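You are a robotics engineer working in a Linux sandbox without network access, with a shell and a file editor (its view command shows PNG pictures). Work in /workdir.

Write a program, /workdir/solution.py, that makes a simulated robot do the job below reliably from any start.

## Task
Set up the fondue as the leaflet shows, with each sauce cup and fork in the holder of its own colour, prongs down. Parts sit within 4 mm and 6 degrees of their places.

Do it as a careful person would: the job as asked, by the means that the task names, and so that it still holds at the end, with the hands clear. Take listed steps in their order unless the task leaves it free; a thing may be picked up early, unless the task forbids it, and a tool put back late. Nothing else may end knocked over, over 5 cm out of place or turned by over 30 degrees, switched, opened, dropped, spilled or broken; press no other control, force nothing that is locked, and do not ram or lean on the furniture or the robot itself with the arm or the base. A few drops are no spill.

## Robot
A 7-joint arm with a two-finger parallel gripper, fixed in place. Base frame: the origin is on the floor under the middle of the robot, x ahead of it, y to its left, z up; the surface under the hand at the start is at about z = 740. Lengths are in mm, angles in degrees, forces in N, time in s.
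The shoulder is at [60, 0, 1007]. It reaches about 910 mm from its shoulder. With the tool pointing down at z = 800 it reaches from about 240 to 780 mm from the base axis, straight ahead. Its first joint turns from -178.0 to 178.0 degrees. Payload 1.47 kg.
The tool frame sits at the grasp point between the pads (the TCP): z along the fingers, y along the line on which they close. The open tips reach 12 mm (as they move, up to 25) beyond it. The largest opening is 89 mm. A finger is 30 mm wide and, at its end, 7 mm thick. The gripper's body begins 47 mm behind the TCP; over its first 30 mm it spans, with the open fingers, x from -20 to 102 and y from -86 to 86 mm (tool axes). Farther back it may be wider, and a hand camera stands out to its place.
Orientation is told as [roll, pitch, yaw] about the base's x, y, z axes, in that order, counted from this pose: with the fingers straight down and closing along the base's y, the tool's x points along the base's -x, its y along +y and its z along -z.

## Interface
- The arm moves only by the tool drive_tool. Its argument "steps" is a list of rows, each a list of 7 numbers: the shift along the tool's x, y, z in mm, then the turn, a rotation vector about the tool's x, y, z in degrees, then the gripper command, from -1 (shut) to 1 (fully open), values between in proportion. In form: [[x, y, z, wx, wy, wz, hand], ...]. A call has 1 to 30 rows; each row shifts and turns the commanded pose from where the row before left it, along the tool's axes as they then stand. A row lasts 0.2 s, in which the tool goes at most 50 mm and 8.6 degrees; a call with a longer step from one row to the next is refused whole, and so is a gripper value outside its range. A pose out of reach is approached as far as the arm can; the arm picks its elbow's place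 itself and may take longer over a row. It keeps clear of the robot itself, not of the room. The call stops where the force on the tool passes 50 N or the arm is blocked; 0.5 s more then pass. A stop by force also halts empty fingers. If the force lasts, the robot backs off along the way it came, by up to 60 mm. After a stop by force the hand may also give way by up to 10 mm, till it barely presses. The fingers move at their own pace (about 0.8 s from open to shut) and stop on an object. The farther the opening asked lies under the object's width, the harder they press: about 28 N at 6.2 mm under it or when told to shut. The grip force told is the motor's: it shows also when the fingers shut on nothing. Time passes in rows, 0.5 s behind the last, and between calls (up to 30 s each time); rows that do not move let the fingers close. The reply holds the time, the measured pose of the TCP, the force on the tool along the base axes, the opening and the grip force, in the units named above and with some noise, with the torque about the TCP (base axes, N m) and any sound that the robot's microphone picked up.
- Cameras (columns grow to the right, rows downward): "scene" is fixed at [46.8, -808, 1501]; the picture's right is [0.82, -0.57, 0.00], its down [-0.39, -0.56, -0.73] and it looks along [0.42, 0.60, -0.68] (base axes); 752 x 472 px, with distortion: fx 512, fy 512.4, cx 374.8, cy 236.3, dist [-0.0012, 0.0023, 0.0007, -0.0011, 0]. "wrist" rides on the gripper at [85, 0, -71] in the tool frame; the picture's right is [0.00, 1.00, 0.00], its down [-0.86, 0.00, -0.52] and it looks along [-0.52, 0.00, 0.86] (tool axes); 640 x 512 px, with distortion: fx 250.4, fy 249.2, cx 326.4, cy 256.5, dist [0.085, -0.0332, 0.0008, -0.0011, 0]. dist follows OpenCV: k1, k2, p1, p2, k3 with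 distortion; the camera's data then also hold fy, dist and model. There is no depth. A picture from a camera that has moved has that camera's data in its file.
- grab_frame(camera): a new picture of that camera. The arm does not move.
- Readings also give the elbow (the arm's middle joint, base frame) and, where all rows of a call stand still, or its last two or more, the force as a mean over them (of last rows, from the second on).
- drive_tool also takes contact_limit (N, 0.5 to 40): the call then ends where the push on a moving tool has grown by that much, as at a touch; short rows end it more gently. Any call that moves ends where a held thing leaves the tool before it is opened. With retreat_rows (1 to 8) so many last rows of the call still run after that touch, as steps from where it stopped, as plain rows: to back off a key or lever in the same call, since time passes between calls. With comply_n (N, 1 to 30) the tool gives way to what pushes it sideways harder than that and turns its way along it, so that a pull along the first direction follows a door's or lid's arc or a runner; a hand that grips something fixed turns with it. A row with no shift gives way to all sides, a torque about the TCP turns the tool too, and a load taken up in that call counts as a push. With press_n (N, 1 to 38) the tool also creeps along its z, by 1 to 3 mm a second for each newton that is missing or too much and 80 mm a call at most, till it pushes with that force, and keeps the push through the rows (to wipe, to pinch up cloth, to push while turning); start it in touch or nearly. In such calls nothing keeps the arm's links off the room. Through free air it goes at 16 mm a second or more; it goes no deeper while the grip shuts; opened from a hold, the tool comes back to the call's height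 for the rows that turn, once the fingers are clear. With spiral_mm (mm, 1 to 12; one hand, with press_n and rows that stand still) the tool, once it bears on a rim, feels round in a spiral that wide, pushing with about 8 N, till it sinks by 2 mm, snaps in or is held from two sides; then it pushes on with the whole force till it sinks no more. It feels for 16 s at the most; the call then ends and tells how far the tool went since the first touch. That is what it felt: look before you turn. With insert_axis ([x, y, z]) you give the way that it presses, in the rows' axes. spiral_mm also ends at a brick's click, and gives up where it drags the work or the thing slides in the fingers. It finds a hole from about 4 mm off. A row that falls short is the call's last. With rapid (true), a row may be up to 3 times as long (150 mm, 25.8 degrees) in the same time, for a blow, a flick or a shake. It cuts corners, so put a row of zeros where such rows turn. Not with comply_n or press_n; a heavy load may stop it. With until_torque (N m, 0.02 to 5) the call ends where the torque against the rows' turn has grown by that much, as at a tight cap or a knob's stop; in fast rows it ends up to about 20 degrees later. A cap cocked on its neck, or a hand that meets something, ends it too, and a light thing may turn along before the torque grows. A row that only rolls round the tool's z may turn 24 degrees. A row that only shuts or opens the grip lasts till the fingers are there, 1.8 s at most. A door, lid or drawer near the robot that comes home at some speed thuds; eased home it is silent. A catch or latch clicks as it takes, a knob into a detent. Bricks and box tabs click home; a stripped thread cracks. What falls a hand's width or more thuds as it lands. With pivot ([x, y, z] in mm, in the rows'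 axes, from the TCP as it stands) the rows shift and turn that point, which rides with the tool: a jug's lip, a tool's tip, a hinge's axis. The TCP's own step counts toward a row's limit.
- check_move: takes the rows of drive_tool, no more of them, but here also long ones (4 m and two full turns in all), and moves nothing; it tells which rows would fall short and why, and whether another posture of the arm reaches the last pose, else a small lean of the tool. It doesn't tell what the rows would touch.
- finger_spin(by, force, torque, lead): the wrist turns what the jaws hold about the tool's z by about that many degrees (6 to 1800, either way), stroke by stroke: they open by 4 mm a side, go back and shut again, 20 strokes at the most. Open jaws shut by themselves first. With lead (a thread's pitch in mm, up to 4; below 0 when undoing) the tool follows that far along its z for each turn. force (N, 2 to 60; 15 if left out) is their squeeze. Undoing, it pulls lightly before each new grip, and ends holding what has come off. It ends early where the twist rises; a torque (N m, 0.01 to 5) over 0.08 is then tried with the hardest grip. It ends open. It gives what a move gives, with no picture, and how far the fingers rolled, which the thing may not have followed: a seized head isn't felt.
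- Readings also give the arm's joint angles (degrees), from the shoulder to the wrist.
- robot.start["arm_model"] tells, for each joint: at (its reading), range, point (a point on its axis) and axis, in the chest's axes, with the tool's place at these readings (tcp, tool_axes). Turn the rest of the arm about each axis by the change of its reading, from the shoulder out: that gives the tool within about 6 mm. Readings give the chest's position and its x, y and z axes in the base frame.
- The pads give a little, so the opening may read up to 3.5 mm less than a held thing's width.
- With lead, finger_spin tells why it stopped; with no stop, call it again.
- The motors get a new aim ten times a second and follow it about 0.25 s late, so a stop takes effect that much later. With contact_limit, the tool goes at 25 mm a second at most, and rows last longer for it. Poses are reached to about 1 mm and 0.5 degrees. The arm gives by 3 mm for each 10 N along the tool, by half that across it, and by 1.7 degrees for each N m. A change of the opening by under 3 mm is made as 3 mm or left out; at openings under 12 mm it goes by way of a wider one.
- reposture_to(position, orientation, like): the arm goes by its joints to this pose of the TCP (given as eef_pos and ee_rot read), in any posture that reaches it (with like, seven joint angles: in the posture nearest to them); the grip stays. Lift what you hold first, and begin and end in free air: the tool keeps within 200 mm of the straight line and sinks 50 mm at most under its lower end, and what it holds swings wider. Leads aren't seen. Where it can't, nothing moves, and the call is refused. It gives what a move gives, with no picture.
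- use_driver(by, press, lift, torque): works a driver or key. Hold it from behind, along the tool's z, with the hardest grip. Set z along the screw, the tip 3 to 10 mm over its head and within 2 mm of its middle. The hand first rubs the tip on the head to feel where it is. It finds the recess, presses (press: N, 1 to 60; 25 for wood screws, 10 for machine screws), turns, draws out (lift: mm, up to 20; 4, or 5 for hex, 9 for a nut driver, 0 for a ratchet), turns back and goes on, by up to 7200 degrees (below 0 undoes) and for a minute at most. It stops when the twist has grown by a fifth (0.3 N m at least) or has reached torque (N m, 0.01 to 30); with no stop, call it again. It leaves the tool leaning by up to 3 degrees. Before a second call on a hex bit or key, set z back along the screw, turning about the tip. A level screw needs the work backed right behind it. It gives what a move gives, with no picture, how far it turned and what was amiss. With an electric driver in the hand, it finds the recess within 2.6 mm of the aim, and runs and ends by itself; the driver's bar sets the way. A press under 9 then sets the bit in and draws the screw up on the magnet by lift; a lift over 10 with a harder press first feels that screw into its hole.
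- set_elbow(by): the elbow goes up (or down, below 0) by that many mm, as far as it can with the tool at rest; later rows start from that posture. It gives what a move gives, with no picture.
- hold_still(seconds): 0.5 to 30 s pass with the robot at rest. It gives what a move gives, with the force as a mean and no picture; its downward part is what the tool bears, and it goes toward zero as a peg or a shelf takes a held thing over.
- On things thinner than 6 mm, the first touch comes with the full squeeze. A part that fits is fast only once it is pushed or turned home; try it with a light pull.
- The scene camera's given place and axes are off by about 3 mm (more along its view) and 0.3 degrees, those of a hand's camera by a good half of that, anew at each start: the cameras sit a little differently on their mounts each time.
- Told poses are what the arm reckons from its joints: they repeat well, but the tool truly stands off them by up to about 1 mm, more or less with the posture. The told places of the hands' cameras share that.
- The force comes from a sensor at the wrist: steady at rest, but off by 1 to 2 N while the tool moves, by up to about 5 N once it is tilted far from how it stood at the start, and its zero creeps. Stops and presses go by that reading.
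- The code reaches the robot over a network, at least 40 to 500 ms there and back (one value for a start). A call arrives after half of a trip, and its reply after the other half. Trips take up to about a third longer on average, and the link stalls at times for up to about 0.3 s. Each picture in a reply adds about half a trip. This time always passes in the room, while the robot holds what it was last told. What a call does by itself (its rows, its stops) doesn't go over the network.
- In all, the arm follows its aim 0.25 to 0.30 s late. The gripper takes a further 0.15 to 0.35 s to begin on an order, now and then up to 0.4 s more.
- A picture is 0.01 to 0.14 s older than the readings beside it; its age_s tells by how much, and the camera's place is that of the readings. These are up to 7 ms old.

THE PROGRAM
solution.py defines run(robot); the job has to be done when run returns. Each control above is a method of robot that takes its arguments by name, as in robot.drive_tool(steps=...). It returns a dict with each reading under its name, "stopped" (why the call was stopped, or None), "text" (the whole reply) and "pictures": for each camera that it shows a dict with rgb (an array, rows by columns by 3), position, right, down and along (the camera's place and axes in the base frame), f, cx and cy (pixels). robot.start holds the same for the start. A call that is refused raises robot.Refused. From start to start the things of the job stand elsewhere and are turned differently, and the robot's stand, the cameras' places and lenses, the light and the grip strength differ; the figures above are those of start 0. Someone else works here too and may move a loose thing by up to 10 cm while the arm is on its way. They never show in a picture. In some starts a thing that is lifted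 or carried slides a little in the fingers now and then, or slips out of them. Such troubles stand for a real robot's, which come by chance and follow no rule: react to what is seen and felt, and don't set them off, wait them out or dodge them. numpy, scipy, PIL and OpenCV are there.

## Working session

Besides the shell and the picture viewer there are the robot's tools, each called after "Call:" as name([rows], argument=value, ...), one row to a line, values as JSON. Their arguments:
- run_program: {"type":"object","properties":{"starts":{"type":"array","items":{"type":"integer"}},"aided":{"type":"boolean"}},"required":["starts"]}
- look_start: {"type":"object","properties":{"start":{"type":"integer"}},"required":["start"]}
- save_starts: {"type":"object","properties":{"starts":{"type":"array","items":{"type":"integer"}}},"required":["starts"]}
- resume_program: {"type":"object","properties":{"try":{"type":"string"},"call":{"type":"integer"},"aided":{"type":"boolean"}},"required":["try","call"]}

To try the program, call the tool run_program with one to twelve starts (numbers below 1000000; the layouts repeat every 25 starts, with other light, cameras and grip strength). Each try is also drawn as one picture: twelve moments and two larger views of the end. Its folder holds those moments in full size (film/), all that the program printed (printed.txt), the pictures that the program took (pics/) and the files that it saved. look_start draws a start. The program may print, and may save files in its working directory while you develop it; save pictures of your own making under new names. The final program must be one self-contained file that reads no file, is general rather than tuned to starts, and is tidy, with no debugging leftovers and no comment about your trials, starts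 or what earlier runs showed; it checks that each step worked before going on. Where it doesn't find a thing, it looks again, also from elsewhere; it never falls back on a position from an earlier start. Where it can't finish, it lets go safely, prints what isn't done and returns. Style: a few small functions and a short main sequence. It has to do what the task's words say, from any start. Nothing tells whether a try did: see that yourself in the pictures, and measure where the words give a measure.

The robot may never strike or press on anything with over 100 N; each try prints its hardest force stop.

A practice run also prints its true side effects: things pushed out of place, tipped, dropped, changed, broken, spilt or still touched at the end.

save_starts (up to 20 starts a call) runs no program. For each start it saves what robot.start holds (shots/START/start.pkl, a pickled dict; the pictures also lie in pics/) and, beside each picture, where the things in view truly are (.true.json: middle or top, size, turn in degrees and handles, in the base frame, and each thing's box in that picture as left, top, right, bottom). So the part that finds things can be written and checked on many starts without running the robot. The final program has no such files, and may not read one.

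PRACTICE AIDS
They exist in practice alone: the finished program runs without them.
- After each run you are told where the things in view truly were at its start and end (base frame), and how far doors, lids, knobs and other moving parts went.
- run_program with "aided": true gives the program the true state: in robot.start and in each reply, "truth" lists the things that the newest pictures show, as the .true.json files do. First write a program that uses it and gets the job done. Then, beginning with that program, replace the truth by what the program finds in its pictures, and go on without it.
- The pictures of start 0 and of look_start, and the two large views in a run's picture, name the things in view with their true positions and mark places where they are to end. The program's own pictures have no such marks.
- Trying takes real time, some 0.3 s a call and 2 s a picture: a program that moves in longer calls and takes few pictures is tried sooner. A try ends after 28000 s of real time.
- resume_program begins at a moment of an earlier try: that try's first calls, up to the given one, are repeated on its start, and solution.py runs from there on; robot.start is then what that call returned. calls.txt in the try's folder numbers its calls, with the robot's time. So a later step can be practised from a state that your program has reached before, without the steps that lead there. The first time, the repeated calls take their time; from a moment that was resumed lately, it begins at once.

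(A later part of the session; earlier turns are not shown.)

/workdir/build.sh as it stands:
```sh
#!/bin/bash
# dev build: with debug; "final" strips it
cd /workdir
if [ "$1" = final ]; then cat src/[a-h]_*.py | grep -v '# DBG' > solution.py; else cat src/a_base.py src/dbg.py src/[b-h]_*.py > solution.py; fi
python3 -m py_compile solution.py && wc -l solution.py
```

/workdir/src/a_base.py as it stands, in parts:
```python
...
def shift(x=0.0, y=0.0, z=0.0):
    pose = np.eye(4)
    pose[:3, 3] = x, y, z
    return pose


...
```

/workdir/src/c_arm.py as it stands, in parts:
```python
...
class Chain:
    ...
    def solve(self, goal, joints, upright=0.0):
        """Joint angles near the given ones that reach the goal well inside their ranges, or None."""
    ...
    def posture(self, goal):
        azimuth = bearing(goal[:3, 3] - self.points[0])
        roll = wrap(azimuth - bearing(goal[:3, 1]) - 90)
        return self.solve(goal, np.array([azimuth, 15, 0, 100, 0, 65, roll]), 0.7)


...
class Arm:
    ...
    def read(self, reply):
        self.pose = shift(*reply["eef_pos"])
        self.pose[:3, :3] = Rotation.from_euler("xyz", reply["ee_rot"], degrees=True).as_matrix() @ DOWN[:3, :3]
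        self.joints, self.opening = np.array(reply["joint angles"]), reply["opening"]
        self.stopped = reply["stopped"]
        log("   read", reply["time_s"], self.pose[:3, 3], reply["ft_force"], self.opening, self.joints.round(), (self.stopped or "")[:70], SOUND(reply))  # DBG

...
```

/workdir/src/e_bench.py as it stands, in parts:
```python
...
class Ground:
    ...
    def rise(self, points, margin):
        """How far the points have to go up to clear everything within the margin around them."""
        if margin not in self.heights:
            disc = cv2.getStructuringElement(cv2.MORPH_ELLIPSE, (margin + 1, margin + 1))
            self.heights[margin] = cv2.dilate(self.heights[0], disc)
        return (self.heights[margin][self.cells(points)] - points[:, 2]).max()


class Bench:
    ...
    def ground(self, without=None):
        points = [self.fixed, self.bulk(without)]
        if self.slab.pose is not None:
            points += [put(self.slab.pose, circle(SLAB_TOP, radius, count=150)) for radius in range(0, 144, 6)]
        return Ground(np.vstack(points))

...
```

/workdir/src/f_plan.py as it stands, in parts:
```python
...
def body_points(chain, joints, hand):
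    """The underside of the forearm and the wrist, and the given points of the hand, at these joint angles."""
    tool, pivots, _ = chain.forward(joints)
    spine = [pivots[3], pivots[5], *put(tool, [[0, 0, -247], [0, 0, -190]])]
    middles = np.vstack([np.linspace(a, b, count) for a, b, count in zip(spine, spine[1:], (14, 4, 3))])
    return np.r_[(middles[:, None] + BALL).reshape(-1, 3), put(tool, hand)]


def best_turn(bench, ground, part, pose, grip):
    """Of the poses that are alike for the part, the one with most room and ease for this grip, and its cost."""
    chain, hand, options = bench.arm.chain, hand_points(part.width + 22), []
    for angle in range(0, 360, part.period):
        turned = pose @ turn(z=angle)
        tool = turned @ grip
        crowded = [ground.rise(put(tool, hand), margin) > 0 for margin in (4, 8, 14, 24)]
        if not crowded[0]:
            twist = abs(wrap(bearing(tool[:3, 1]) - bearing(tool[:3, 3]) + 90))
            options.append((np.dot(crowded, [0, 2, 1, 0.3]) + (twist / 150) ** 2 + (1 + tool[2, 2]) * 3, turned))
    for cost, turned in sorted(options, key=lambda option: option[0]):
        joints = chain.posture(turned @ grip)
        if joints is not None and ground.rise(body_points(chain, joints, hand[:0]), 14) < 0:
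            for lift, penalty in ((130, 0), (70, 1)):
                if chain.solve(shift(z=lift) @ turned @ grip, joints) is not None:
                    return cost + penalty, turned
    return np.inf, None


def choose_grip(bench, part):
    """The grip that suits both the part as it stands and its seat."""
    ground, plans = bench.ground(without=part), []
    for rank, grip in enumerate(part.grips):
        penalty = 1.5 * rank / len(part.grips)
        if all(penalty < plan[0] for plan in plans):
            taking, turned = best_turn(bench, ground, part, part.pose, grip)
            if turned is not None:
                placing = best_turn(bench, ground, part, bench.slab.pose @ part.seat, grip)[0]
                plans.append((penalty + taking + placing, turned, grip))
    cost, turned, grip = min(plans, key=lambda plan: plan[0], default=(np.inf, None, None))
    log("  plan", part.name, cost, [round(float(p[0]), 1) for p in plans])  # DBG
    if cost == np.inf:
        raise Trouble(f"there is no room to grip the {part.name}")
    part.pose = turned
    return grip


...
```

```bash
cd /workdir; cat src/g_job.py src/dbg.py
```

```text
# ---------------------------------------------------------------- finding things

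SURE = 0.24
# Camera stations: place in the slab's frame, heading and tilt of the hand.
OVER_SLAB = [(10, 70, 270, 270, 15), (70, 0, 270, 180, 15), (10, -70, 270, 90, 15)]
OVER_TABLE = [(40, 200, 370, 110, 15), (80, 330, 370, 200, 15), (20, -260, 370, 250, 15), (70, -350, 370, 170, 15)]


def look_from(bench, frame, x, y, z, heading, tilt):
    """A view from a station given in a frame, or from as near to it as the arm reaches."""
    tool = frame @ shift(x, y, z) @ turn(z=heading) @ turn(y=tilt) @ DOWN @ shift(*-bench.optics.place[:3, 3])
    for _ in range(15):
        if bench.arm.chain.posture(tool) is not None:
            break
        tool = shift(*polar(20 * np.sign(500 - np.hypot(*tool[:2, 3])), bearing(tool[:3, 3]))) @ tool
    travel(bench, tool)
    return bench.look()


def look_around(bench, point, height=300):
    """Views of a point of the table from the robot's side and from both flanks."""
    frame = shift(*point[:2], TABLE) @ turn(z=bearing(point))
    for station in ((0, 0, height, 180, 18), (-30, 80, height, 250, 15), (-30, -80, height, 110, 15)):
        yield look_from(bench, frame, *station)


def spot(bench, thing, views, middle, reach):
    """Searches the views for the thing and notes its pose; tells whether it was found."""
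    taken = [put(other.pose, other.shape.middle()) for other in bench.known(without=thing)]
    for view in views:
        view.hide(bench.bulk(without=thing), -6)
    rest = shift(z=TABLE) @ (np.eye(4) if thing.rest is None else thing.rest)
    pose, score = search(thing.shape, views, rest, middle, reach, taken)
    log("  spot", thing.name, len(views), reach, score, ERR(thing, pose))  # DBG
    if score > SURE:
        thing.pose = pose
    return score > SURE


def find(bench, thing, middle):
    """Looks for the thing near a point, and then all over the table."""
    bench.arm.set_opening(89)
    views = []
    for view in look_around(bench, middle):
        views.append(view)
        if spot(bench, thing, views, middle, 160):
            return
    for station in OVER_TABLE * (bench.slab.pose is not None):
        views.append(look_from(bench, bench.slab.pose @ shift(-40, 0, 20), *station))
    if not spot(bench, thing, views, middle, 900):
        raise Trouble(f"the {thing.name} is nowhere to be seen")


def find_slab(bench):
    """Finds the slab, and takes the camera's colour cast from it; gives the views used."""
    scene = bench.robot.start["pictures"]["scene"]
    middle = np.array(scene["position"]) + np.array(scene["along"]) * (TABLE - scene["position"][2]) / scene["along"][2]
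    bench.arm.lift(max(0, 1060 - bench.arm.pose[2, 3]))
    views = []
    for aside in (0, 25, -25):
        views.append(look_from(bench, shift(z=TABLE) @ turn(z=bearing(middle) + aside), 560, 0, 400, 180, 18))
        if spot(bench, bench.slab, views, middle, 500):
            stone = np.median(views[-1].image[views[-1].spots(put(bench.slab.pose, circle(SLAB_TOP, 88, count=60)))[0]], 0)
            bench.optics.balance = stone.mean() / stone
            for view in views:
                view.maps = {}
            return views
    raise Trouble("the slab is nowhere to be seen")


def survey(bench):
    """Finds everything on the table, and how the camera truly sits on the hand."""
    slab, (leaflet, bowl) = bench.slab, bench.others
    views = find_slab(bench)
    views += [look_from(bench, slab.pose, *station) for station in OVER_TABLE]
    if not spot(bench, leaflet, views, slab.pose[:3, 3], 600):
        find(bench, leaflet, put(slab.pose, [150, 0, 0]))
    close = [views[0]] + [look_from(bench, slab.pose, *station) for station in OVER_SLAB]
    views += close[1:]
    close[0].free = close[0].hand
    slab.pose, a = fit(slab.shape, close, slab.pose, (*FLAT, 1.5, 1.5, 2.5, 0.2, 0.2, 0.2), reaches=(6, 4, 3, 2, 2, 1.5))
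    log("SLAB", a, ERR(slab, slab.pose), bench.optics.error[:3, 3], rotvec(bench.optics.error))  # DBG
    for thing in 2 * [*sorted(bench.parts, key=lambda part: -len(part.shape.bulk)), bowl]:
        if thing.pose is None:
            spot(bench, thing, views, slab.pose[:3, 3], 750)
    for part in bench.parts:
        if part.pose is None:
            find(bench, part, slab.pose[:3, 3])
        if part.mount is not None:
            bench.fixed = np.r_[bench.fixed, put(part.pose, part.mount)]


def refit(bench, thing, view, spread, frame=None):
    """The thing's pose near the noted one in a view, or None if it does not show there."""
    view.hide(bench.bulk(without=thing))
    pose, score = settle(thing.shape, [view], thing.pose, np.array(spread), frame)
    log("  refit", thing.name, score, "moved", (pose - thing.pose)[:3, 3], rotvec(pose @ inv(thing.pose)), ERR(thing, pose))  # DBG
    DRAW(view, thing, pose)  # DBG
    return pose if score > 0.15 else None


# ---------------------------------------------------------------- the steps

FEELING = [(0, 0), *(polar(1.6, angle) for angle in (0, 180, 60, 240, 120, 300)),
           *(polar(3.3, angle) for angle in range(0, 360, 45))]


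def approach(bench, part):
    """Brings the open hand over the part, as last seen from there; gives the grip."""
    for _ in range(5):
        grip = choose_grip(bench, part)
        planned = part.pose
        bench.arm.set_opening(part.width + 22)
        travel(bench, planned @ grip)
        view = bench.look()
        pose = refit(bench, part, view, (3, 3, 0.7, 0, 0, 3 if part.period > 15 or part.rest is not None else 0))
        if pose is None:
            find(bench, part, put(planned, part.shape.middle()))
            continue
        part.pose = pose
        if gap(planned @ grip, pose @ grip) < 6:
            return grip
    raise Trouble(f"the {part.name} does not stay in sight")


def pick(bench, part):
    arm = bench.arm
    grip = approach(bench, part)
    tool = part.pose @ grip
    arm.slide(shift(z=arm.aim[2, 3] - tool[2, 3]) @ tool)
    if not arm.slide(tool, 5, contact_limit=5):
        raise Trouble(f"the fingers met something beside the {part.name}")
    arm.set_opening(0)
    bench.held, bench.grip, part.seated = part, inv(part.pose) @ arm.pose, False
    check_hold(bench)


def check_hold(bench):
    if abs(bench.arm.opening - bench.held.width) > 3:
        raise Trouble(f"the {bench.held.name} is not in the fingers")


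def measure(bench):
    """Sees how the held part lies in the fingers, and where the slab is."""
    part, view = bench.held, bench.look()
    part.pose = view.tool @ inv(bench.grip)
    thin = part.width == 12 or part.width == 11.5
    spread = (1.5, 0.5, 3, 0.3, 0.3, 0.3) if thin else (2.5, 0.7, 3.5, 1.5, 3, 1.5)
    pose = refit(bench, part, view, spread, view.tool @ shift(z=12))
    if pose is not None:
        part.pose, bench.grip = pose, inv(pose) @ view.tool
    pose = refit(bench, bench.slab, view, (1.5, 1.5, 0.7, 0, 0, 0.4))
    if pose is not None:
        bench.move_slab(pose)


def insert(bench, part):
    """Carries the held part to its seat and feels it in."""
    arm = bench.arm
    seat = best_turn(bench, bench.ground(without=part), part, bench.slab.pose @ part.seat, bench.grip)[1]
    if seat is None:
        raise Trouble(f"there is no room to set the {part.name} down")
    seat = inv(bench.slab.pose) @ seat
    travel(bench, bench.slab.pose @ seat @ bench.grip)
    for count, offset in enumerate(FEELING):
        check_hold(bench)
        if count % 4 < 2:
            measure(bench)
        tool = shift(*offset) @ bench.slab.pose @ seat @ bench.grip
        arm.slide(shift(z=arm.aim[2, 3] - tool[2, 3]) @ tool)
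        touched = not arm.slide(shift(z=-5) @ tool, 3, contact_limit=4)
        log("  feel", part.name, count, touched, arm.pose[:3, 3] - tool[:3, 3])  # DBG
        if arm.pose[2, 3] - tool[2, 3] < 2.5:
            check_hold(bench)
            return
        arm.lift(7)
    raise Trouble(f"the {part.name} does not go into its seat")


def release(bench):
    """Opens the fingers and takes the hand up, clear of everything."""
    arm, part = bench.arm, bench.held
    part.pose, bench.held = arm.pose @ inv(bench.grip), None
    arm.set_opening(part.width + 18)
    rise_clear(bench, bench.ground())


def confirm(bench, part):
    pose = refit(bench, part, bench.look(), (1.5, 1.5, 1.5, 1.5, 1.5, 1))
    if pose is None:
        log("  UNSEEN", part.name)  # DBG
    else:
        part.pose = pose
    seat = bench.slab.pose @ part.seat
    log("  confirm", part.name, put(part.pose, part.shape.middle()) - put(seat, part.shape.middle()), lean(part.pose), "TRUE", SEATERR(bench, part))  # DBG
    part.seated = True


def install(bench, part):
    """Puts one part into its seat, starting over where something goes wrong."""
    for _ in range(4):
        log("PART", part.name)  # DBG
        try:
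            pick(bench, part)
            insert(bench, part)
            release(bench)
            confirm(bench, part)
            return
        except (Trouble, bench.robot.Refused) as trouble:
            print(f"{part.name}: {trouble}")
            log("TROUBLE", trouble)  # DBG
            if bench.held is not None:
                if abs(bench.arm.opening - part.width) < 3:
                    bench.arm.slide(shift(z=-200) @ bench.arm.aim, 4, contact_limit=4)
                release(bench)
                bench.arm.slide(shift(z=1) @ bench.arm.aim)
                try:  # DBG
                    find(bench, part, put(part.pose, part.shape.middle()))
                except Trouble:  # DBG
                    log("LOST", part.name, _TRUTH)  # DBG
                    part.pose = None  # DBG
                    return  # DBG


def run(robot):
    bench = Bench(robot)
    survey(bench)
    for part in bench.parts:
        install(bench, part)
    look_from(bench, bench.slab.pose, 0, 0, 420, 180, 18)
    for part in bench.parts: log("END", part.name, SEATERR(bench, part))  # DBG
np.set_printoptions(precision=1, suppress=True, linewidth=200)
_LOG = open("log.txt", "w")
_TRUTH = []
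_N = [0]
def log(*a):
    print(*[round(float(x), 2) if isinstance(x, (float, np.floating)) else x for x in a], file=_LOG, flush=True)
def SOUND(reply):
    return " ".join(l for l in reply.get("text", "").split("\n") if "sound" in l.lower() or "thud" in l)[:80]
def TRUTH(reply):
    _N[0] += 1
    _TRUTH[:] = reply.get("truth", [])
    log("  look", _N[0])
def _true(thing, c):
    T = [t for t in _TRUTH if thing.name in t["name"]]
    return min(T, key=lambda t: np.linalg.norm(c - t["centre"])) if T else None
def _centre(thing, pose):
    h = {"slab": 88, "burner cup": 17.6, "fuel tin": 32.5, "burner crown": 17, "iron leg": 105, "pot ring": 16, "fondue pot": 74, "splash guard": 32}.get(thing.name, 220 if "fork" in thing.name else 36)
    return put(pose, [0, 0, h / 2])
def _off(thing, pose):
    c = _centre(thing, pose); t = _true(thing, c)
    if t is None: return None, None
    e = np.array(t["centre"], float)
    if "ring" in thing.name: e[:2] -= polar(10.5, t["yaw"] + 90)
    return c - e, t
def ERR(thing, pose):
    d, t = _off(thing, pose)
    return "" if t is None else f"err {d} tilt {lean(pose):.1f}/{t['tilt']}"
def SEATERR(bench, part):
    d, t = _off(part, bench.slab.pose @ part.seat)
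    return "" if t is None else f"{-d} tilt {t['tilt']} yaw {wrap(t['yaw'] - bearing(bench.slab.pose[:3, 0])):.0f}"
def DRAW(view, thing, pose):
    import pickle
    with open("fits.pkl", "ab") as f:
        pickle.dump((_N[0], thing.name, pose, view.optics.error, view.optics.balance, view.told), f)
```

```bash
cd /workdir; python3 - <<'E'
s=open('src/f_plan.py').read()
old=s[s.index("    for cost, turned in sorted(options"):s.index("def choose_grip")]
new='''    best = np.inf, None
    for cost, turned in sorted(options, key=lambda option: option[0]):
        joints = chain.posture(turned @ grip) if cost < best[0] else None
        if joints is not None and ground.rise(body_points(chain, joints, hand[:0]), 14) < 0:
            tiers = ((250, 0), (170, 0.2), (130, 0.6), (70, 1.5))
            cost += next((more for lift, more in tiers if chain.solve(shift(z=lift) @ turned @ grip, joints) is not None), np.inf)
            best = (cost, turned) if cost < best[0] else best
    return best


'''
open('src/f_plan.py','w').write(s.replace(old,new))
E
cat t4.py; export OMP_NUM_THREADS=1; time python3 t4.py 11 22 0 | cut -c1-200 | tail -20
```

```text
from dev import *
import dev
LEAF={1:(259,19,6),3:(274,-81,-3),5:(242,-2,5),6:(203,-26,-1),10:(275,-49,-4),11:(271,25,-4),14:(261,-28,3),17:(296,-90,-4),18:(270,25,-3),19:(267,8,7),21:(236,-11,-1),23:(304,-109,-3)}
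class FakeArm(Arm):
    def follow(s,poses,**o):
        s.aim=s.pose=poses[-1]; q=s.chain.solve(s.pose,s.joints)
        if q is None: s.notes.append('IKFAIL')
        else: s.joints=q
        s.opening=max((s.grip+1)*44.5,s.w); return True
    def swing(s,goal,q): s.aim=s.pose=goal; s.joints=q; s.notes.append(int(goal[2,3])); return True
def world(n):
    class R: start=pickle.load(open(f'shots/{n}/start.pkl','rb')); Refused=KeyError
    b=Bench(R); b.arm=FakeArm(R); b.arm.notes=[]; b.arm.w=0; T=truth(n)
    S=b.slab.pose=shift(*T[0]['centre'][:2],740)@turn(z=T[0]['yaw']+90)
    u,v,a=LEAF.get(n,(235,-20,0) if n not in (4,8) else (250,-90,0)); b.others[0].pose=S@shift(u,v)@turn(z=a)
    used=set(); F={t['name']:t for t in T if 'fork' in t['name']}
    for p in b.parts:
        if 'fork' in p.name:
            c0,c1=[np.array(F[k+' fondue fork']['centre']) for k in('blue','yellow')]; c=c0+(c1-c0)*['blue','yellow','red','green'].index(p.name.split()[0])
            p.pose=shift(*c)@turn(z=F['blue fondue fork']['yaw']+90)@shift(x=110)@turn(y=-90)
        else:
            i=next(i for i,t in enumerate(T) if t['name']==p.name and i not in used); used.add(i); t=T[i]
            p.pose=shift(*t['centre'][:2],t['foot_top_z'][0])@turn(z=t['yaw']+90*('pot' not in p.name or 'ring' in p.name))@shift(x=-10.5*('ring' in p.name))
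        if p.mount is not None: b.fixed=np.r_[b.fixed,put(p.pose,p.mount)]
    return b
def job(n):
    b=world(n); a=b.arm; out=f'{n}:'; t0=time.time(); b.look=lambda:None
    try:
        for st in OVER_TABLE+OVER_SLAB: look_from(b,b.slab.pose,*st)
    except Trouble as e: out+=' SURVEY '+str(e)
    for p in b.parts:
        a.notes=[]
        try:
            g=choose_grip(b,p); a.w=0; a.set_opening(p.width+22); travel(b,p.pose@g); a.slide(p.pose@g); a.w=p.width; a.set_opening(0); b.held,b.grip=p,g
            c1=best_turn(b,b.ground(p),p,p.pose,g)[0]
            c2,seat=best_turn(b,b.ground(p),p,b.slab.pose@p.seat,g); travel(b,seat@g); a.slide(seat@g); release(b)
            k=[i for i,x in enumerate(p.grips) if x is g][0]
            if k>1 or c1>1.5+('fork' in p.name) or c2>1.5+2*('fork' in p.name) or len(a.notes)!=2 or a.notes[-1]>1200 or (len(sys.argv)>1): out+=f' {p.name[:3]}{p.name[-2:]} g{k} {c1:.1f} {c2:.1f} {a.notes};'
        except Trouble as e: out+=f' !!{p.name[:9]} {str(e)[9:20]};'; b.held=None
        p.pose=b.slab.pose@p.seat
    return out+f' t={time.time()-t0:.0f}'
if __name__=='__main__':
    from multiprocessing import Pool
    cv2.setNumThreads(0)
    for r in Pool(2).imap(job,[int(x) for x in sys.argv[1:]] or range(25)): print(r,flush=True)
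11: burup g2 0.5 0.9 [802, 856]; fuein g0 0.6 0.0 [856, 903]; burwn g0 0.0 0.3 [797, 863]; yelup g0 0.0 0.0 [835, 889]; bluup g0 0.0 0.0 [835, 917]; redup g0 0.0 0.0 [855, 872]; greup g0 0.0 0.0 [835,
22: burup g0 0.0 1.4 [796, 824]; fuein g0 0.2 0.0 [814, 838]; burwn g2 0.5 0.8 [803, 888]; yelup g0 0.1 0.0 [815, 897]; bluup g0 0.2 0.0 [835, 992]; redup g0 0.0 0.0 [815, 962]; greup g0 0.0 0.0 [835,
0: burup g0 0.1 1.3 [796, 919]; fuein g0 0.2 0.0 [834, 878]; burwn g0 0.0 0.3 [797, 843]; yelup g0 0.0 0.0 [815, 897]; bluup g1 0.2 0.2 [839, 956]; redup g0 0.0 0.0 [815, 962]; greup g0 0.0 0.0 [835, 
real	0m22.931s
user	0m33.459s
sys	0m0.806s
```

```bash
cd /workdir; export OMP_NUM_THREADS=1; time python3 t4.py > /tmp/t4.out; grep -c '!!' /tmp/t4.out; grep -o '^[0-9]*:\|!![^;]*;\|IKFAIL' /tmp/t4.out | tr '\n' ' '; ./build.sh
```

```text
0
0: 1: 2: 3: 4: 5: 6: 7: 8: 9: 10: 11: 12: 13: 14: 15: 16: 17: 18: 19: 20: 21: 22: 23: 24: 1049 solution.py
real	2m6.355s
user	3m57.883s
sys	0m6.551s
```

Call:
run_program(starts=[200,201], aided=true)

```text
start 200: the program ran to its end; ended at 683 s after 359 calls; force stops 0; side effects: none; picture: runs/014_start200/film.png
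truly, at the start (base frame, mm): soapstone fondue slab middle [506.0, -44.0, 784.0], turned -91.0 degrees; burner cup middle [651.0, 153.0, 749.0], turned 85.0 degrees; fuel tin middle [689.0, 240.0, 756.0], turned -118.0 degrees; burner crown middle [604.0, 240.0, 748.0], turned 52.0 degrees; iron leg middle [671.0, -278.0, 798.0], turned -91.0 degrees; iron leg middle [671.0, -328.0, 798.0], turned -91.0 degrees; iron leg middle [670.0, -378.0, 798.0], turned -91.0 degrees; pot ring middle [315.0, 415.0, 748.0], turned 12.0 degrees; fondue pot middle [414.0, 222.0, 777.0], turned 9.0 degrees; splash guard middle [633.0, 452.0, 756.0], turned -34.0 degrees; green sauce cup middle [366.0, -238.0, 758.0], turned -87.0 degrees; red sauce cup middle [336.0, -362.0, 758.0], turned 55.0 degrees; blue sauce cup middle [487.0, -566.0, 758.0], turned 166.0 degrees; yellow sauce cup middle [382.0, -539.0, 758.0], turned 25.0 degrees; blue fondue fork middle [447.0, -367.0, 762.0], turned 1.0 degrees; yellow fondue fork middle [489.0, -366.0, 762.0], turned 1.0 degrees
truly, at the end (base frame, mm): soapstone fondue slab middle [506.0, -44.0, 784.0], turned -91.0 degrees; burner cup middle [507.0, -45.0, 767.0], turned 14.0 degrees; burner crown middle [507.0, -44.0, 789.0], turned 21.0 degrees; iron leg middle [473.0, -100.0, 810.0], turned -69.0 degrees; iron leg middle [475.0, 13.0, 810.0], turned -23.0 degrees; pot ring middle [502.0, -35.0, 857.0], turned 29.0 degrees; fondue pot middle [506.0, -43.0, 896.0], turned -90.0 degrees; splash guard middle [507.0, -44.0, 944.0], turned -67.0 degrees; green sauce cup middle [583.0, -125.0, 776.0], turned -44.0 degrees; red sauce cup middle [430.0, 36.0, 776.0], turned 108.0 degrees; blue sauce cup middle [587.0, 32.0, 776.0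], turned -157.0 degrees; yellow sauce cup middle [427.0, -121.0, 776.0], turned 65.0 degrees; blue fondue fork middle [629.0, -15.0, 868.0], turned -80.0 degrees; yellow fondue fork middle [489.0, -366.0, 762.0], turned 1.0 degrees; red fondue fork middle [492.0, 82.0, 868.0], turned -63.0 degrees; green fondue fork middle [623.0, -78.0, 868.0], turned 57.0 degrees
yellow fondue fork: it found no way there; nothing moved
yellow fondue fork: it found no way there; nothing moved
yellow fondue fork: it found no way there; nothing moved
yellow fondue fork: it found no way there; nothing moved

start 201: the program ran to its end; ended at 608 s after 361 calls; force stops 0; side effects: none; picture: runs/014_start201/film.png
truly, at the start (base frame, mm): soapstone fondue slab middle [480.0, 0.0, 784.0], turned -90.0 degrees; burner cup middle [614.0, 195.0, 749.0], turned -97.0 degrees; fuel tin middle [560.0, 380.0, 756.0], turned -1.0 degrees; burner crown middle [623.0, 304.0, 748.0], turned -51.0 degrees; iron leg middle [631.0, -225.0, 798.0], turned -70.0 degrees; iron leg middle [647.0, -272.0, 798.0], turned -70.0 degrees; iron leg middle [664.0, -319.0, 798.0], turned -70.0 degrees; pot ring middle [403.0, 506.0, 748.0], turned 32.0 degrees; fondue pot middle [409.0, 272.0, 777.0], turned -31.0 degrees; splash guard middle [695.0, 471.0, 756.0], turned 136.0 degrees; green sauce cup middle [358.0, -225.0, 758.0], turned -63.0 degrees; red sauce cup middle [644.0, -499.0, 758.0], turned 179.0 degrees; blue sauce cup middle [345.0, -318.0, 758.0], turned -76.0 degrees; yellow sauce cup middle [423.0, -493.0, 758.0], turned -82.0 degrees; blue fondue fork middle [439.0, -314.0, 762.0], turned 3.0 degrees; yellow fondue fork middle [481.0, -312.0, 762.0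], turned 3.0 degrees
truly, at the end (base frame, mm): soapstone fondue slab middle [480.0, 0.0, 784.0], turned -90.0 degrees; burner cup middle [480.0, 0.0, 767.0], turned -112.0 degrees; fuel tin middle [480.0, 1.0, 778.0], turned -41.0 degrees; burner crown middle [480.0, 1.0, 789.0], turned -76.0 degrees; iron leg middle [448.0, -56.0, 810.0], turned -49.0 degrees; iron leg middle [545.0, 0.0, 810.0], turned -15.0 degrees; pot ring middle [475.0, 9.0, 857.0], turned 30.0 degrees; fondue pot middle [478.0, 1.0, 896.0], turned -90.0 degrees; splash guard middle [479.0, 1.0, 944.0], turned 98.0 degrees; green sauce cup middle [558.0, -78.0, 776.0], turned -16.0 degrees; red sauce cup middle [401.0, 79.0, 776.0], turned -150.0 degrees; blue sauce cup middle [558.0, 79.0, 776.0], turned -28.0 degrees; yellow sauce cup middle [401.0, -78.0, 776.0], turned -53.0 degrees; blue fondue fork middle [605.0, 28.0, 868.0], turned -76.0 degrees; yellow fondue fork middle [479.0, -313.0, 762.0], turned 4.0 degrees; red fondue fork middle [458.0, 124.0, 868.0], turned -45.0 degrees
fuel tin: the arm was stopped on its way
yellow fondue fork: it found no way there; nothing moved
yellow fondue fork: it found no way there; nothing moved
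yellow fondue fork: it found no way there; nothing moved
yellow fondue fork: it found no way there; nothing moved
```

View /workdir/runs/014_start200/film.png

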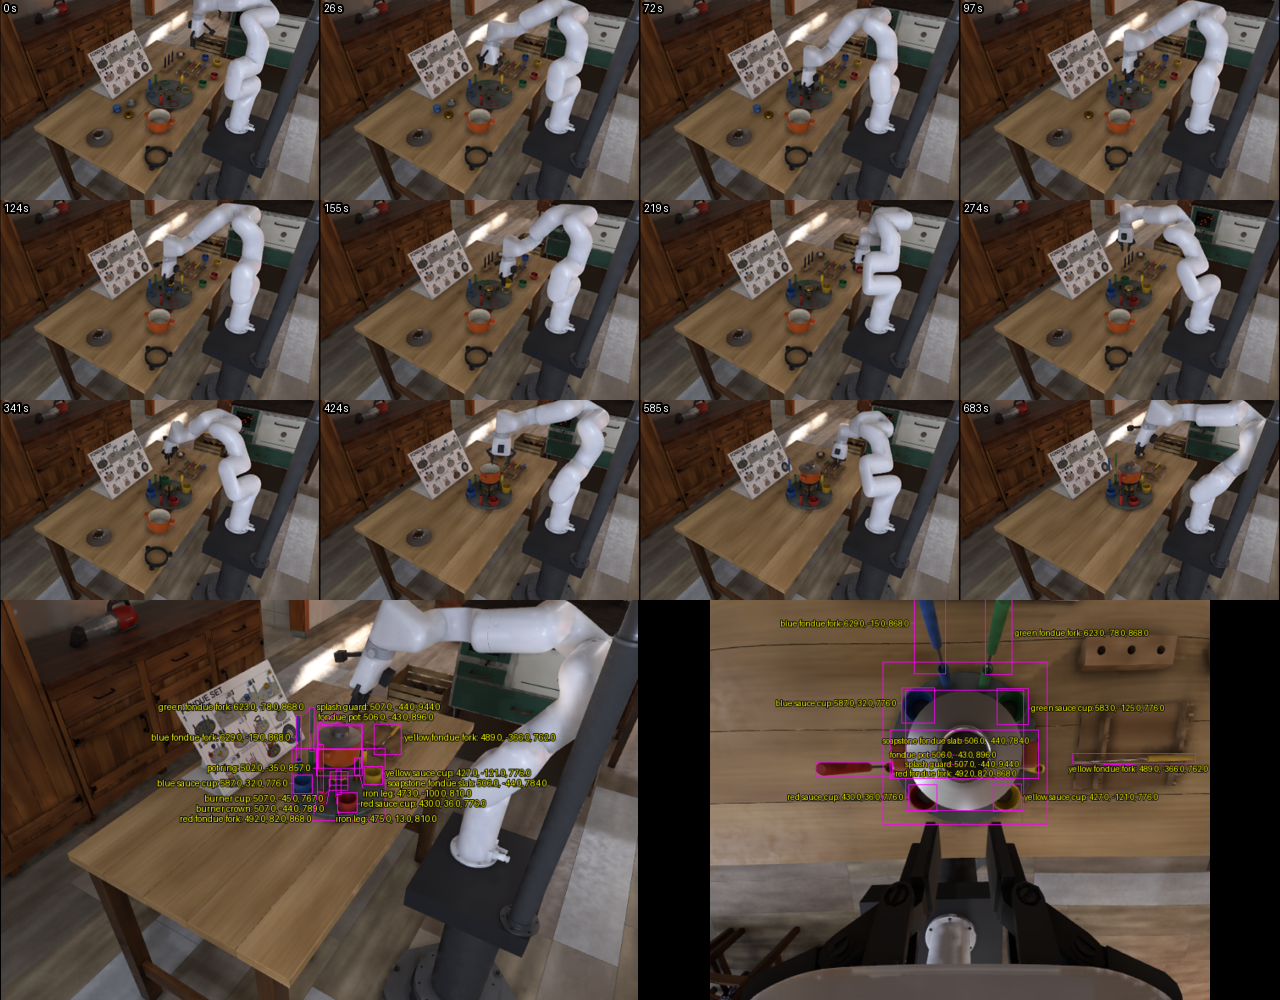

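```bash
cd /workdir; ls runs/014_start200; grep -v '^   read\|^  look' runs/014_start200/log.txt | cut -c1-170 | head -150
```

```text
calls.txt
film
film.png
fits.pkl
log.txt
pics
printed.txt
solution.py
  swing [ 500.2   22.1 1047.1] (0, 0) [  3. -21.   0. 130.  -0.  53.   1.]
  spot slab 1 500 0.41 err [-0.3  1.9  0. ] tilt 0.0/0
  swing [ 530.1  217.7 1020.3] (0, 0) [ 31.  10.  -0.  96. -15.  77. 106.]
  swing [ 532.5  265.7 1020.3] (0, 0) [ 31.   1.  -0. 111.  -4.  53.  14.]
  swing [ 496.1 -362.1 1020.3] (0, 0) [ -45.   23.   -0.   78.   14.   85. -116.]
  swing [ 504.8 -380.8 1020.3] (0, 0) [-44.  11.   1.  98.   9.  58. -36.]
  spot leaflet 5 600 0.61 
  swing [515.5 -36.4 920.3] (0, 0) [ -11.    2.    0.  123.   17.   59. -109.]
  swing [511.6 -42.  920.3] (0, 0) [ -6.  -9.  -0. 140.   2.  34.  -6.]
  swing [515.8 -48.3 920.3] (0, 0) [  0.   1.   0. 124. -18.  56. 102.]
SLAB 0.71 err [ 0.7 -0.2  0. ] tilt 0.0/0 [ 1.  -1.   0.6] [0.  0.2 0.2]
  spot fondue pot 8 750 0.46 err [1.1 0.3 0. ] tilt 0.0/0
  spot splash guard 8 750 0.6 err [ 0.5 -0.3  0. ] tilt 0.0/0
  spot pot ring 8 750 0.37 err [0.8 0.3 0. ] tilt 0.0/0
  spot fuel tin 8 750 0.57 err [ 0.5 -0.3  0.2] tilt 0.0/0
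  spot blue fondue fork 8 750 0.63 err [-0.2  0.2  0. ] tilt 90.0/90
  spot yellow fondue fork 8 750 0.69 err [-0.  -0.4  0. ] tilt 90.0/90
  spot red fondue fork 8 750 0.62 
  spot green fondue fork 8 750 0.62 
  spot yellow sauce cup 8 750 0.39 err [ 0.2 -0.4  0. ] tilt 0.0/0
  spot blue sauce cup 8 750 0.54 err [ 0.2 -1.3  0. ] tilt 0.0/0
  spot red sauce cup 8 750 0.4 err [ 0.1 -0.2  0. ] tilt 0.0/0
  spot green sauce cup 8 750 0.42 err [-0.2  0.4  0. ] tilt 0.0/0
  spot burner crown 8 750 0.53 err [ 1.2 -0.5  0.5] tilt 0.0/0
  spot iron leg 8 750 0.45 err [ 1.  -0.3  0.5] tilt 0.0/0
  spot iron leg 8 750 0.42 err [ 1.  -0.2  0.5] tilt 0.0/0
  spot iron leg 8 750 0.39 err [ 0.5 -0.3  0.5] tilt 0.0/0
  spot burner cup 8 750 0.57 err [ 0.   0.1 -0.2] tilt 0.0/0
  spot bowl 8 750 0.27 
PART burner cup
  plan burner cup 1.44 [1.4, 1.9, 2.1, 2.7, 4.2, 3.5]
  swing [651.  153.1 796.4] (0, 0) [ 15.  38.   0.  92.  -0.  50. -55.]
  refit burner cup 0.43 moved [-0.   0.5  0.2] [0. 0. 0.] err [-0.   0.6 -0. ] tilt 0.0/0
  swing [506.7 -43.9 824.3] (0, 95) [ -6.  -1.   0. 126.  -0.  55.  -4.]
  refit burner cup 0.12 moved [-0.3  0.  -0. ] [-0.3  0.3 -0.3] err [0.4 0.1 0.3] tilt 0.6/0
  refit slab 0.18 moved [0.  0.  0.3] [0. 0. 0.] err [ 0.7 -0.1  0.3] tilt 0.0/0
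  feel burner cup 0 True [ 0.1 -0.3  1. ]
  refit burner cup -0.0 moved [-0.1  0.3 -1.8] [-0.1  0.4 -0. ] err [-0.2  0.8 -0.6] tilt 0.3/0
  UNSEEN burner cup
  confirm burner cup [ 0.1 -0.4  1. ] 0.22 TRUE [ 0.3 -0.9 -0.1] tilt 0 yaw 15
PART fuel tin
  plan fuel tin 0.2 [0.2]
  swing [689.5 239.7 816.5] (40, 20) [21. 49.  0. 67. -0. 65.  5.]
  refit fuel tin 0.39 moved [-0.3  0.9  0.1] [0. 0. 0.] err [0.2 0.6 0.4] tilt 0.0/0
  swing [506.6 -44.4 839.8] (0, 40) [ -6.   3.  -0. 129.   0.  48.  -4.]
  refit fuel tin 0.26 moved [-0.4 -0.5 -1. ] [-0.1 -0.1 -0.2] err [ 0.2  0.5 -0.2] tilt 0.2/0
  refit slab 0.23 moved [ 0.2 -0.   0. ] [0. 0. 0.] err [ 0.9 -0.2  0.4] tilt 0.0/0
  feel fuel tin 0 True [ 0.3  0.4 -1.6]
  refit fuel tin 0.34 moved [1.5 0.1 1.6] [ 0.6 -0.7  0.1] err [1.6 0.1 0.7] tilt 1.1/0
  confirm fuel tin [1.7 0.2 0. ] 1.13 TRUE [ 0.1  0.2 -0.6] tilt 0 yaw -134
PART burner crown
  plan burner crown 0.3 [0.3, 0.9]
  swing [605.2 239.5 797.8] (0, 0) [24. 35.  0. 96. -0. 48. -5.]
  refit burner crown 0.51 moved [-0.2  1.1  0.3] [0. 0. 0.] err [1.  0.6 0.8] tilt 0.0/0
  swing [507.2 -44.  844.8] (0, 0) [ -6.   6.   0. 131.   0.  42.  -4.]
  refit burner crown 0.43 moved [-0.5  0.1 -0.1] [0.1 0.3 0.3] err [1.  0.3 0.7] tilt 0.4/0
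  refit slab 0.25 moved [ 0.  -0.1 -0. ] [ 0.  0. -0.] err [ 0.9 -0.3  0.4] tilt 0.0/0
  feel burner crown 0 True [0.5 0.1 0.1]
  refit burner crown 0.51 moved [0.3 0.  0.5] [0.1 0.1 0.2] err [ 0.7 -0.2  1. ] tilt 0.2/0
  confirm burner crown [0.8 0.1 0.6] 0.2 TRUE [ 0.1  0.3 -0.4] tilt 0 yaw 22
PART yellow sauce cup
  plan yellow sauce cup 0.0 [0.0]
  swing [ 382.2 -539.4  815.2] (20, 20) [-59.  38.   0.  85.  -0.  57.  -3.]
  refit yellow sauce cup 0.4 moved [0.9 0.4 0.7] [0. 0. 0.] err [1.1 0.  0.7] tilt 0.0/0
  swing [ 426.5 -120.6  833. ] (20, 65) [-18. -11.  -0. 140.   0.  50.  -2.]
  refit yellow sauce cup 0.18 moved [-0.7  0.  -0.6] [0.1 0.5 0.4] err [ 0.3  0.4 -0. ] tilt 0.7/0
  refit slab 0.09 moved [-0.  -0.4 -0.4] [ 0.  0. -0.] err [ 0.8 -0.6  0. ] tilt 0.0/0
  feel yellow sauce cup 0 True [ 0.2 -0.1 -0.2]
  refit yellow sauce cup 0.36 moved [ 0.9 -0.   0.8] [ 0.   0.3 -0.1] err [0.6 0.1 1. ] tilt 0.3/0
  confirm yellow sauce cup [ 1.2 -0.2  0.6] 0.3 TRUE [ 0.6 -0.3 -0.4] tilt 0 yaw 66
PART blue sauce cup
  plan blue sauce cup 0.63 [1.5, 0.6, 1.6]
  swing [ 488.1 -568.5  819.6] (20, 20) [-53.  42.  -0.  85.  -0.  33.   0.]
  refit blue sauce cup 0.5 moved [0.7 1.2 0.5] [ 0.  0. -0.] err [ 0.9 -0.1  0.5] tilt 0.0/0
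  swing [588.5  31.6 827.3] (20, 130) [ -0.   0.   6. 125. -12.  37.  31.]
  refit blue sauce cup 0.27 moved [-0.7 -0.2 -0.1] [ 0.3  0.7 -0.1] err [0.4 0.7 0.6] tilt 0.9/0
  refit slab 0.19 moved [-0.1  0.2  0.2] [0.  0.  0.1] err [ 0.7 -0.1  0.6] tilt 0.0/0
  feel blue sauce cup 0 True [ 0.  -0.6  0.9]
  refit blue sauce cup 0.49 moved [ 0.7  0.2 -0.4] [-0.2  0.2 -0. ] err [0.9 0.2 1.1] tilt 0.3/0
  confirm blue sauce cup [ 0.8 -0.2  0.5] 0.33 TRUE [-0.2 -0.4 -0.6] tilt 0 yaw -156
PART red sauce cup
  plan red sauce cup 0.0 [0.0]
  swing [ 336.1 -362.2  815.5] (40, 0) [-53.  11.  -0. 131.  -0.  38.  -2.]
  refit red sauce cup 0.0 moved [ 0.5  0.  -0. ] [0. 0. 0.] err [ 4.6 95.8 -0. ] tilt 0.0/0
  swing [ 296.  -318.6  947.1] (0, 0) [-54. -25.  -1. 150.   3.  37.  -9.]
  spot red sauce cup 1 160 0.52 err [ 0.7 -1.   0. ] tilt 0.0/0
  plan red sauce cup 0.0 [0.0]
  swing [ 332.7 -459.   815.5] (0, 0) [-59.  23.   0. 113.  -0.  44.  -8.]
  refit red sauce cup 0.34 moved [0.3 0.6 0.7] [ 0.  0. -0.] err [ 0.9 -0.4  0.7] tilt 0.0/0
  swing [430.5  35.9 833.2] (20, 95) [  5. -16.  -0. 140.   0.  56.   7.]
  refit red sauce cup 0.3 moved [-0.3 -0.6 -0.3] [-0.   0.2  0.2] err [0.3 0.7 1.1] tilt 0.4/0
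  refit slab 0.11 moved [ 0.1 -0.3 -0. ] [ 0.   0.  -0.1] err [ 0.9 -0.4  0.6] tilt 0.0/0
  feel red sauce cup 0 True [0.6 0.5 0. ]
  refit red sauce cup 0.39 moved [ 0.3 -0.2 -0. ] [ 0.   0.1 -0. ] err [1.  0.6 0.6] tilt 0.3/0
  confirm red sauce cup [0.8 0.3 0. ] 0.34 TRUE [-0.2 -0.3 -0.6] tilt 0 yaw 109
PART green sauce cup
  plan green sauce cup 0.03 [0.0]
  swing [ 365.8 -237.6  815.5] (0, 20) [-38.  -3.  -0. 145.  -0.  38.  -9.]
  refit green sauce cup 0.34 moved [0.5 0.1 0.5] [0. 0. 0.] err [0.3 0.5 0.5] tilt 0.0/0
  swing [ 583.5 -124.5  824. ] (65, 95) [-13.  15.   0. 106.   0.  59. -27.]
  refit green sauce cup 0.17 moved [-0.  -0.2 -0.2] [ 0.   0.2 -0.2] err [0.5 0.8 0.7] tilt 0.2/0
  refit slab 0.13 moved [ 0.4  0.2 -0.4] [ 0.   0.  -0.1] err [1.2 0.2 0.2] tilt 0.0/0
  feel green sauce cup 0 True [0.  0.  0.1]
  refit green sauce cup 0.35 moved [0.3 0.1 0.1] [-0.1  0.2 -0.1] err [0.7 0.7 0.8] tilt 0.2/0
  confirm green sauce cup [0.5 0.2 0.2] 0.23 TRUE [-0.3 -0.5 -0.6] tilt 0 yaw -43
PART iron leg
  plan iron leg 0.32 [0.3, 0.8]
  swing [ 672.  -278.3  897.5] (0, 20) [-24.  45.   0.  59.  -0.  75.  51.]
  refit iron leg 0.45 moved [-0.3  0.5  0.1] [0.  0.  0.2] err [0.8 0.1 0.6] tilt 0.0/0
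  swing [572.  -45.9 892.5] (0, 65) [ -5.   9.   0. 107.   0.  64.  -4.]
  refit iron leg 0.13 moved [-1.4 -0.3 -0.7] [ 0.1 -0.  -0. ] err [-0.6  0.1 -0.6] tilt 0.2/0
  refit slab 0.18 moved [ 0.3  0.1 -0.1] [ 0.   0.  -0.1] err [ 1.1 -0.   0.5] tilt 0.0/0
  feel iron leg 0 True [-0.  -0.1 -0.6]
  refit iron leg 0.15 moved [-0.1 -1.2 -0.2] [-1.  -0.1  0.2] err [-0.1 -0.   0.3] tilt 0.8/0
  UNSEEN iron leg
  confirm iron leg [ 0.   0.1 -0.6] 0.22 TRUE [-0.1 -0.2 -1. ] tilt 0 yaw -15
PART iron leg
  plan iron leg 0.88 [0.9, 2.0, 2.0]
  swing [ 671.2 -378.6  901.1] (0, 0) [-27.  43.  -2.  72. -15.  51.  49.]
  refit iron leg 0.37 moved [-0.5  1.   0.1] [ 0.   0.  -0.2] err [0.5 0.8 0.6] tilt 0.0/0
  swing [476.9  13.2 896.6] (95, 65) [  2. -23.   0. 147.  -2.  35.   5.]
  refit iron leg 0.07 moved [-0.5 -0.  -1. ] [ 0.1  0.2 -0. ] err [-1.2  0.8 -0.9] tilt 0.2/0
  refit slab 0.15 moved [-0.5 -0.2  0.2] [0.  0.  0.1] err [ 0.6 -0.2  0.7] tilt 0.0/0
  feel iron leg 0 True [ 0.7 -0.2 -0.7]
  refit iron leg 0.06 moved [ 0.3 -0.2  0.1] [-0.2 -0.6  0.1] err [ 1.2 -0.2  0.6] tilt 0.8/0
  UNSEEN iron leg
  confirm iron leg [ 0.9 -0.1 -0.7] 0.22 TRUE [-0.5  0.1 -1.2] tilt 0 yaw -21
PART iron leg
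  plan iron leg 0.61 [1.5, 0.6, 1.6]
  swing [ 671.9 -328.6  901.1] (0, 0) [-28.  34.  -0.  88.  -2.  38.   4.]
  refit iron leg 0.34 moved [-0.5  1.  -0. ] [0. 0. 0.] err [0.  0.7 0.5] tilt 0.0/0
  swing [473.6 -99.9 911.5] (0, 0) [-14. -16.   0. 150.  -2.  25.   5.]
  refit iron leg 0.14 moved [-0.3  0.  -0.5] [ 0.1  0.  -0. ] err [0.1 0.5 0. ] tilt 0.1/0
  refit slab 0.19 moved [ 0.1  0.1 -0.8] [ 0.  0. -0.] err [ 0.7 -0.1 -0.1] tilt 0.0/0
  feel iron leg 0 True [ 0.7 -0.4  0.1]
  refit iron leg 0.15 moved [ 0.1  0.3 -0.2] [-0.  -0.3  0.3] err [0.3 0.6 0.2] tilt 0.3/0
  UNSEEN iron leg
  confirm iron leg [ 0.7 -0.3  0.1] 0.09 TRUE [ 0.3 -0.5 -0.4] tilt 0 yaw -68
PART pot ring
  plan pot ring 0.12 [0.1, 0.1]
  swing [328.8 356.2 803.5] (40, 40) [ 53.   6.  -0. 132.  -0.  42.  40.]
  refit pot ring 0.24 moved [-1.2  0.5 -0. ] [ 0.   0.  -0.2] err [-0.4  0.8 -0. ] tilt 0.0/0
  swing [530.3 -88.4 911.8] (65, 20) [-11.   4.  -0. 118.  -0.  58. -39.]
  refit pot ring 0.21 moved [-0.1 -0.7 -0.5] [-0.3  0.1 -0.1] err [0.7 0.7 0.3] tilt 0.5/1
  refit slab 0.16 moved [ 0.3 -0.1  0. ] [0. 0. 0.] err [ 1.  -0.2 -0.1] tilt 0.0/0
  feel pot ring 0 True [ 0.5  0.3 -0.6]
  refit pot ring 0.2 moved [-0.5 -0.1  0.6] [0. 0. 0.] err [-0.1  0.1  0.5] tilt 0.1/0
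  confirm pot ring [-0.   0.1 -0.1] 0.14 TRUE [ 0.1  0.  -0.6] tilt 0 yaw 31
PART fondue pot
  plan fondue pot 0.23 [0.3, 0.4, 0.2, 0.3, 0.4, 0.5, 0.3]
```

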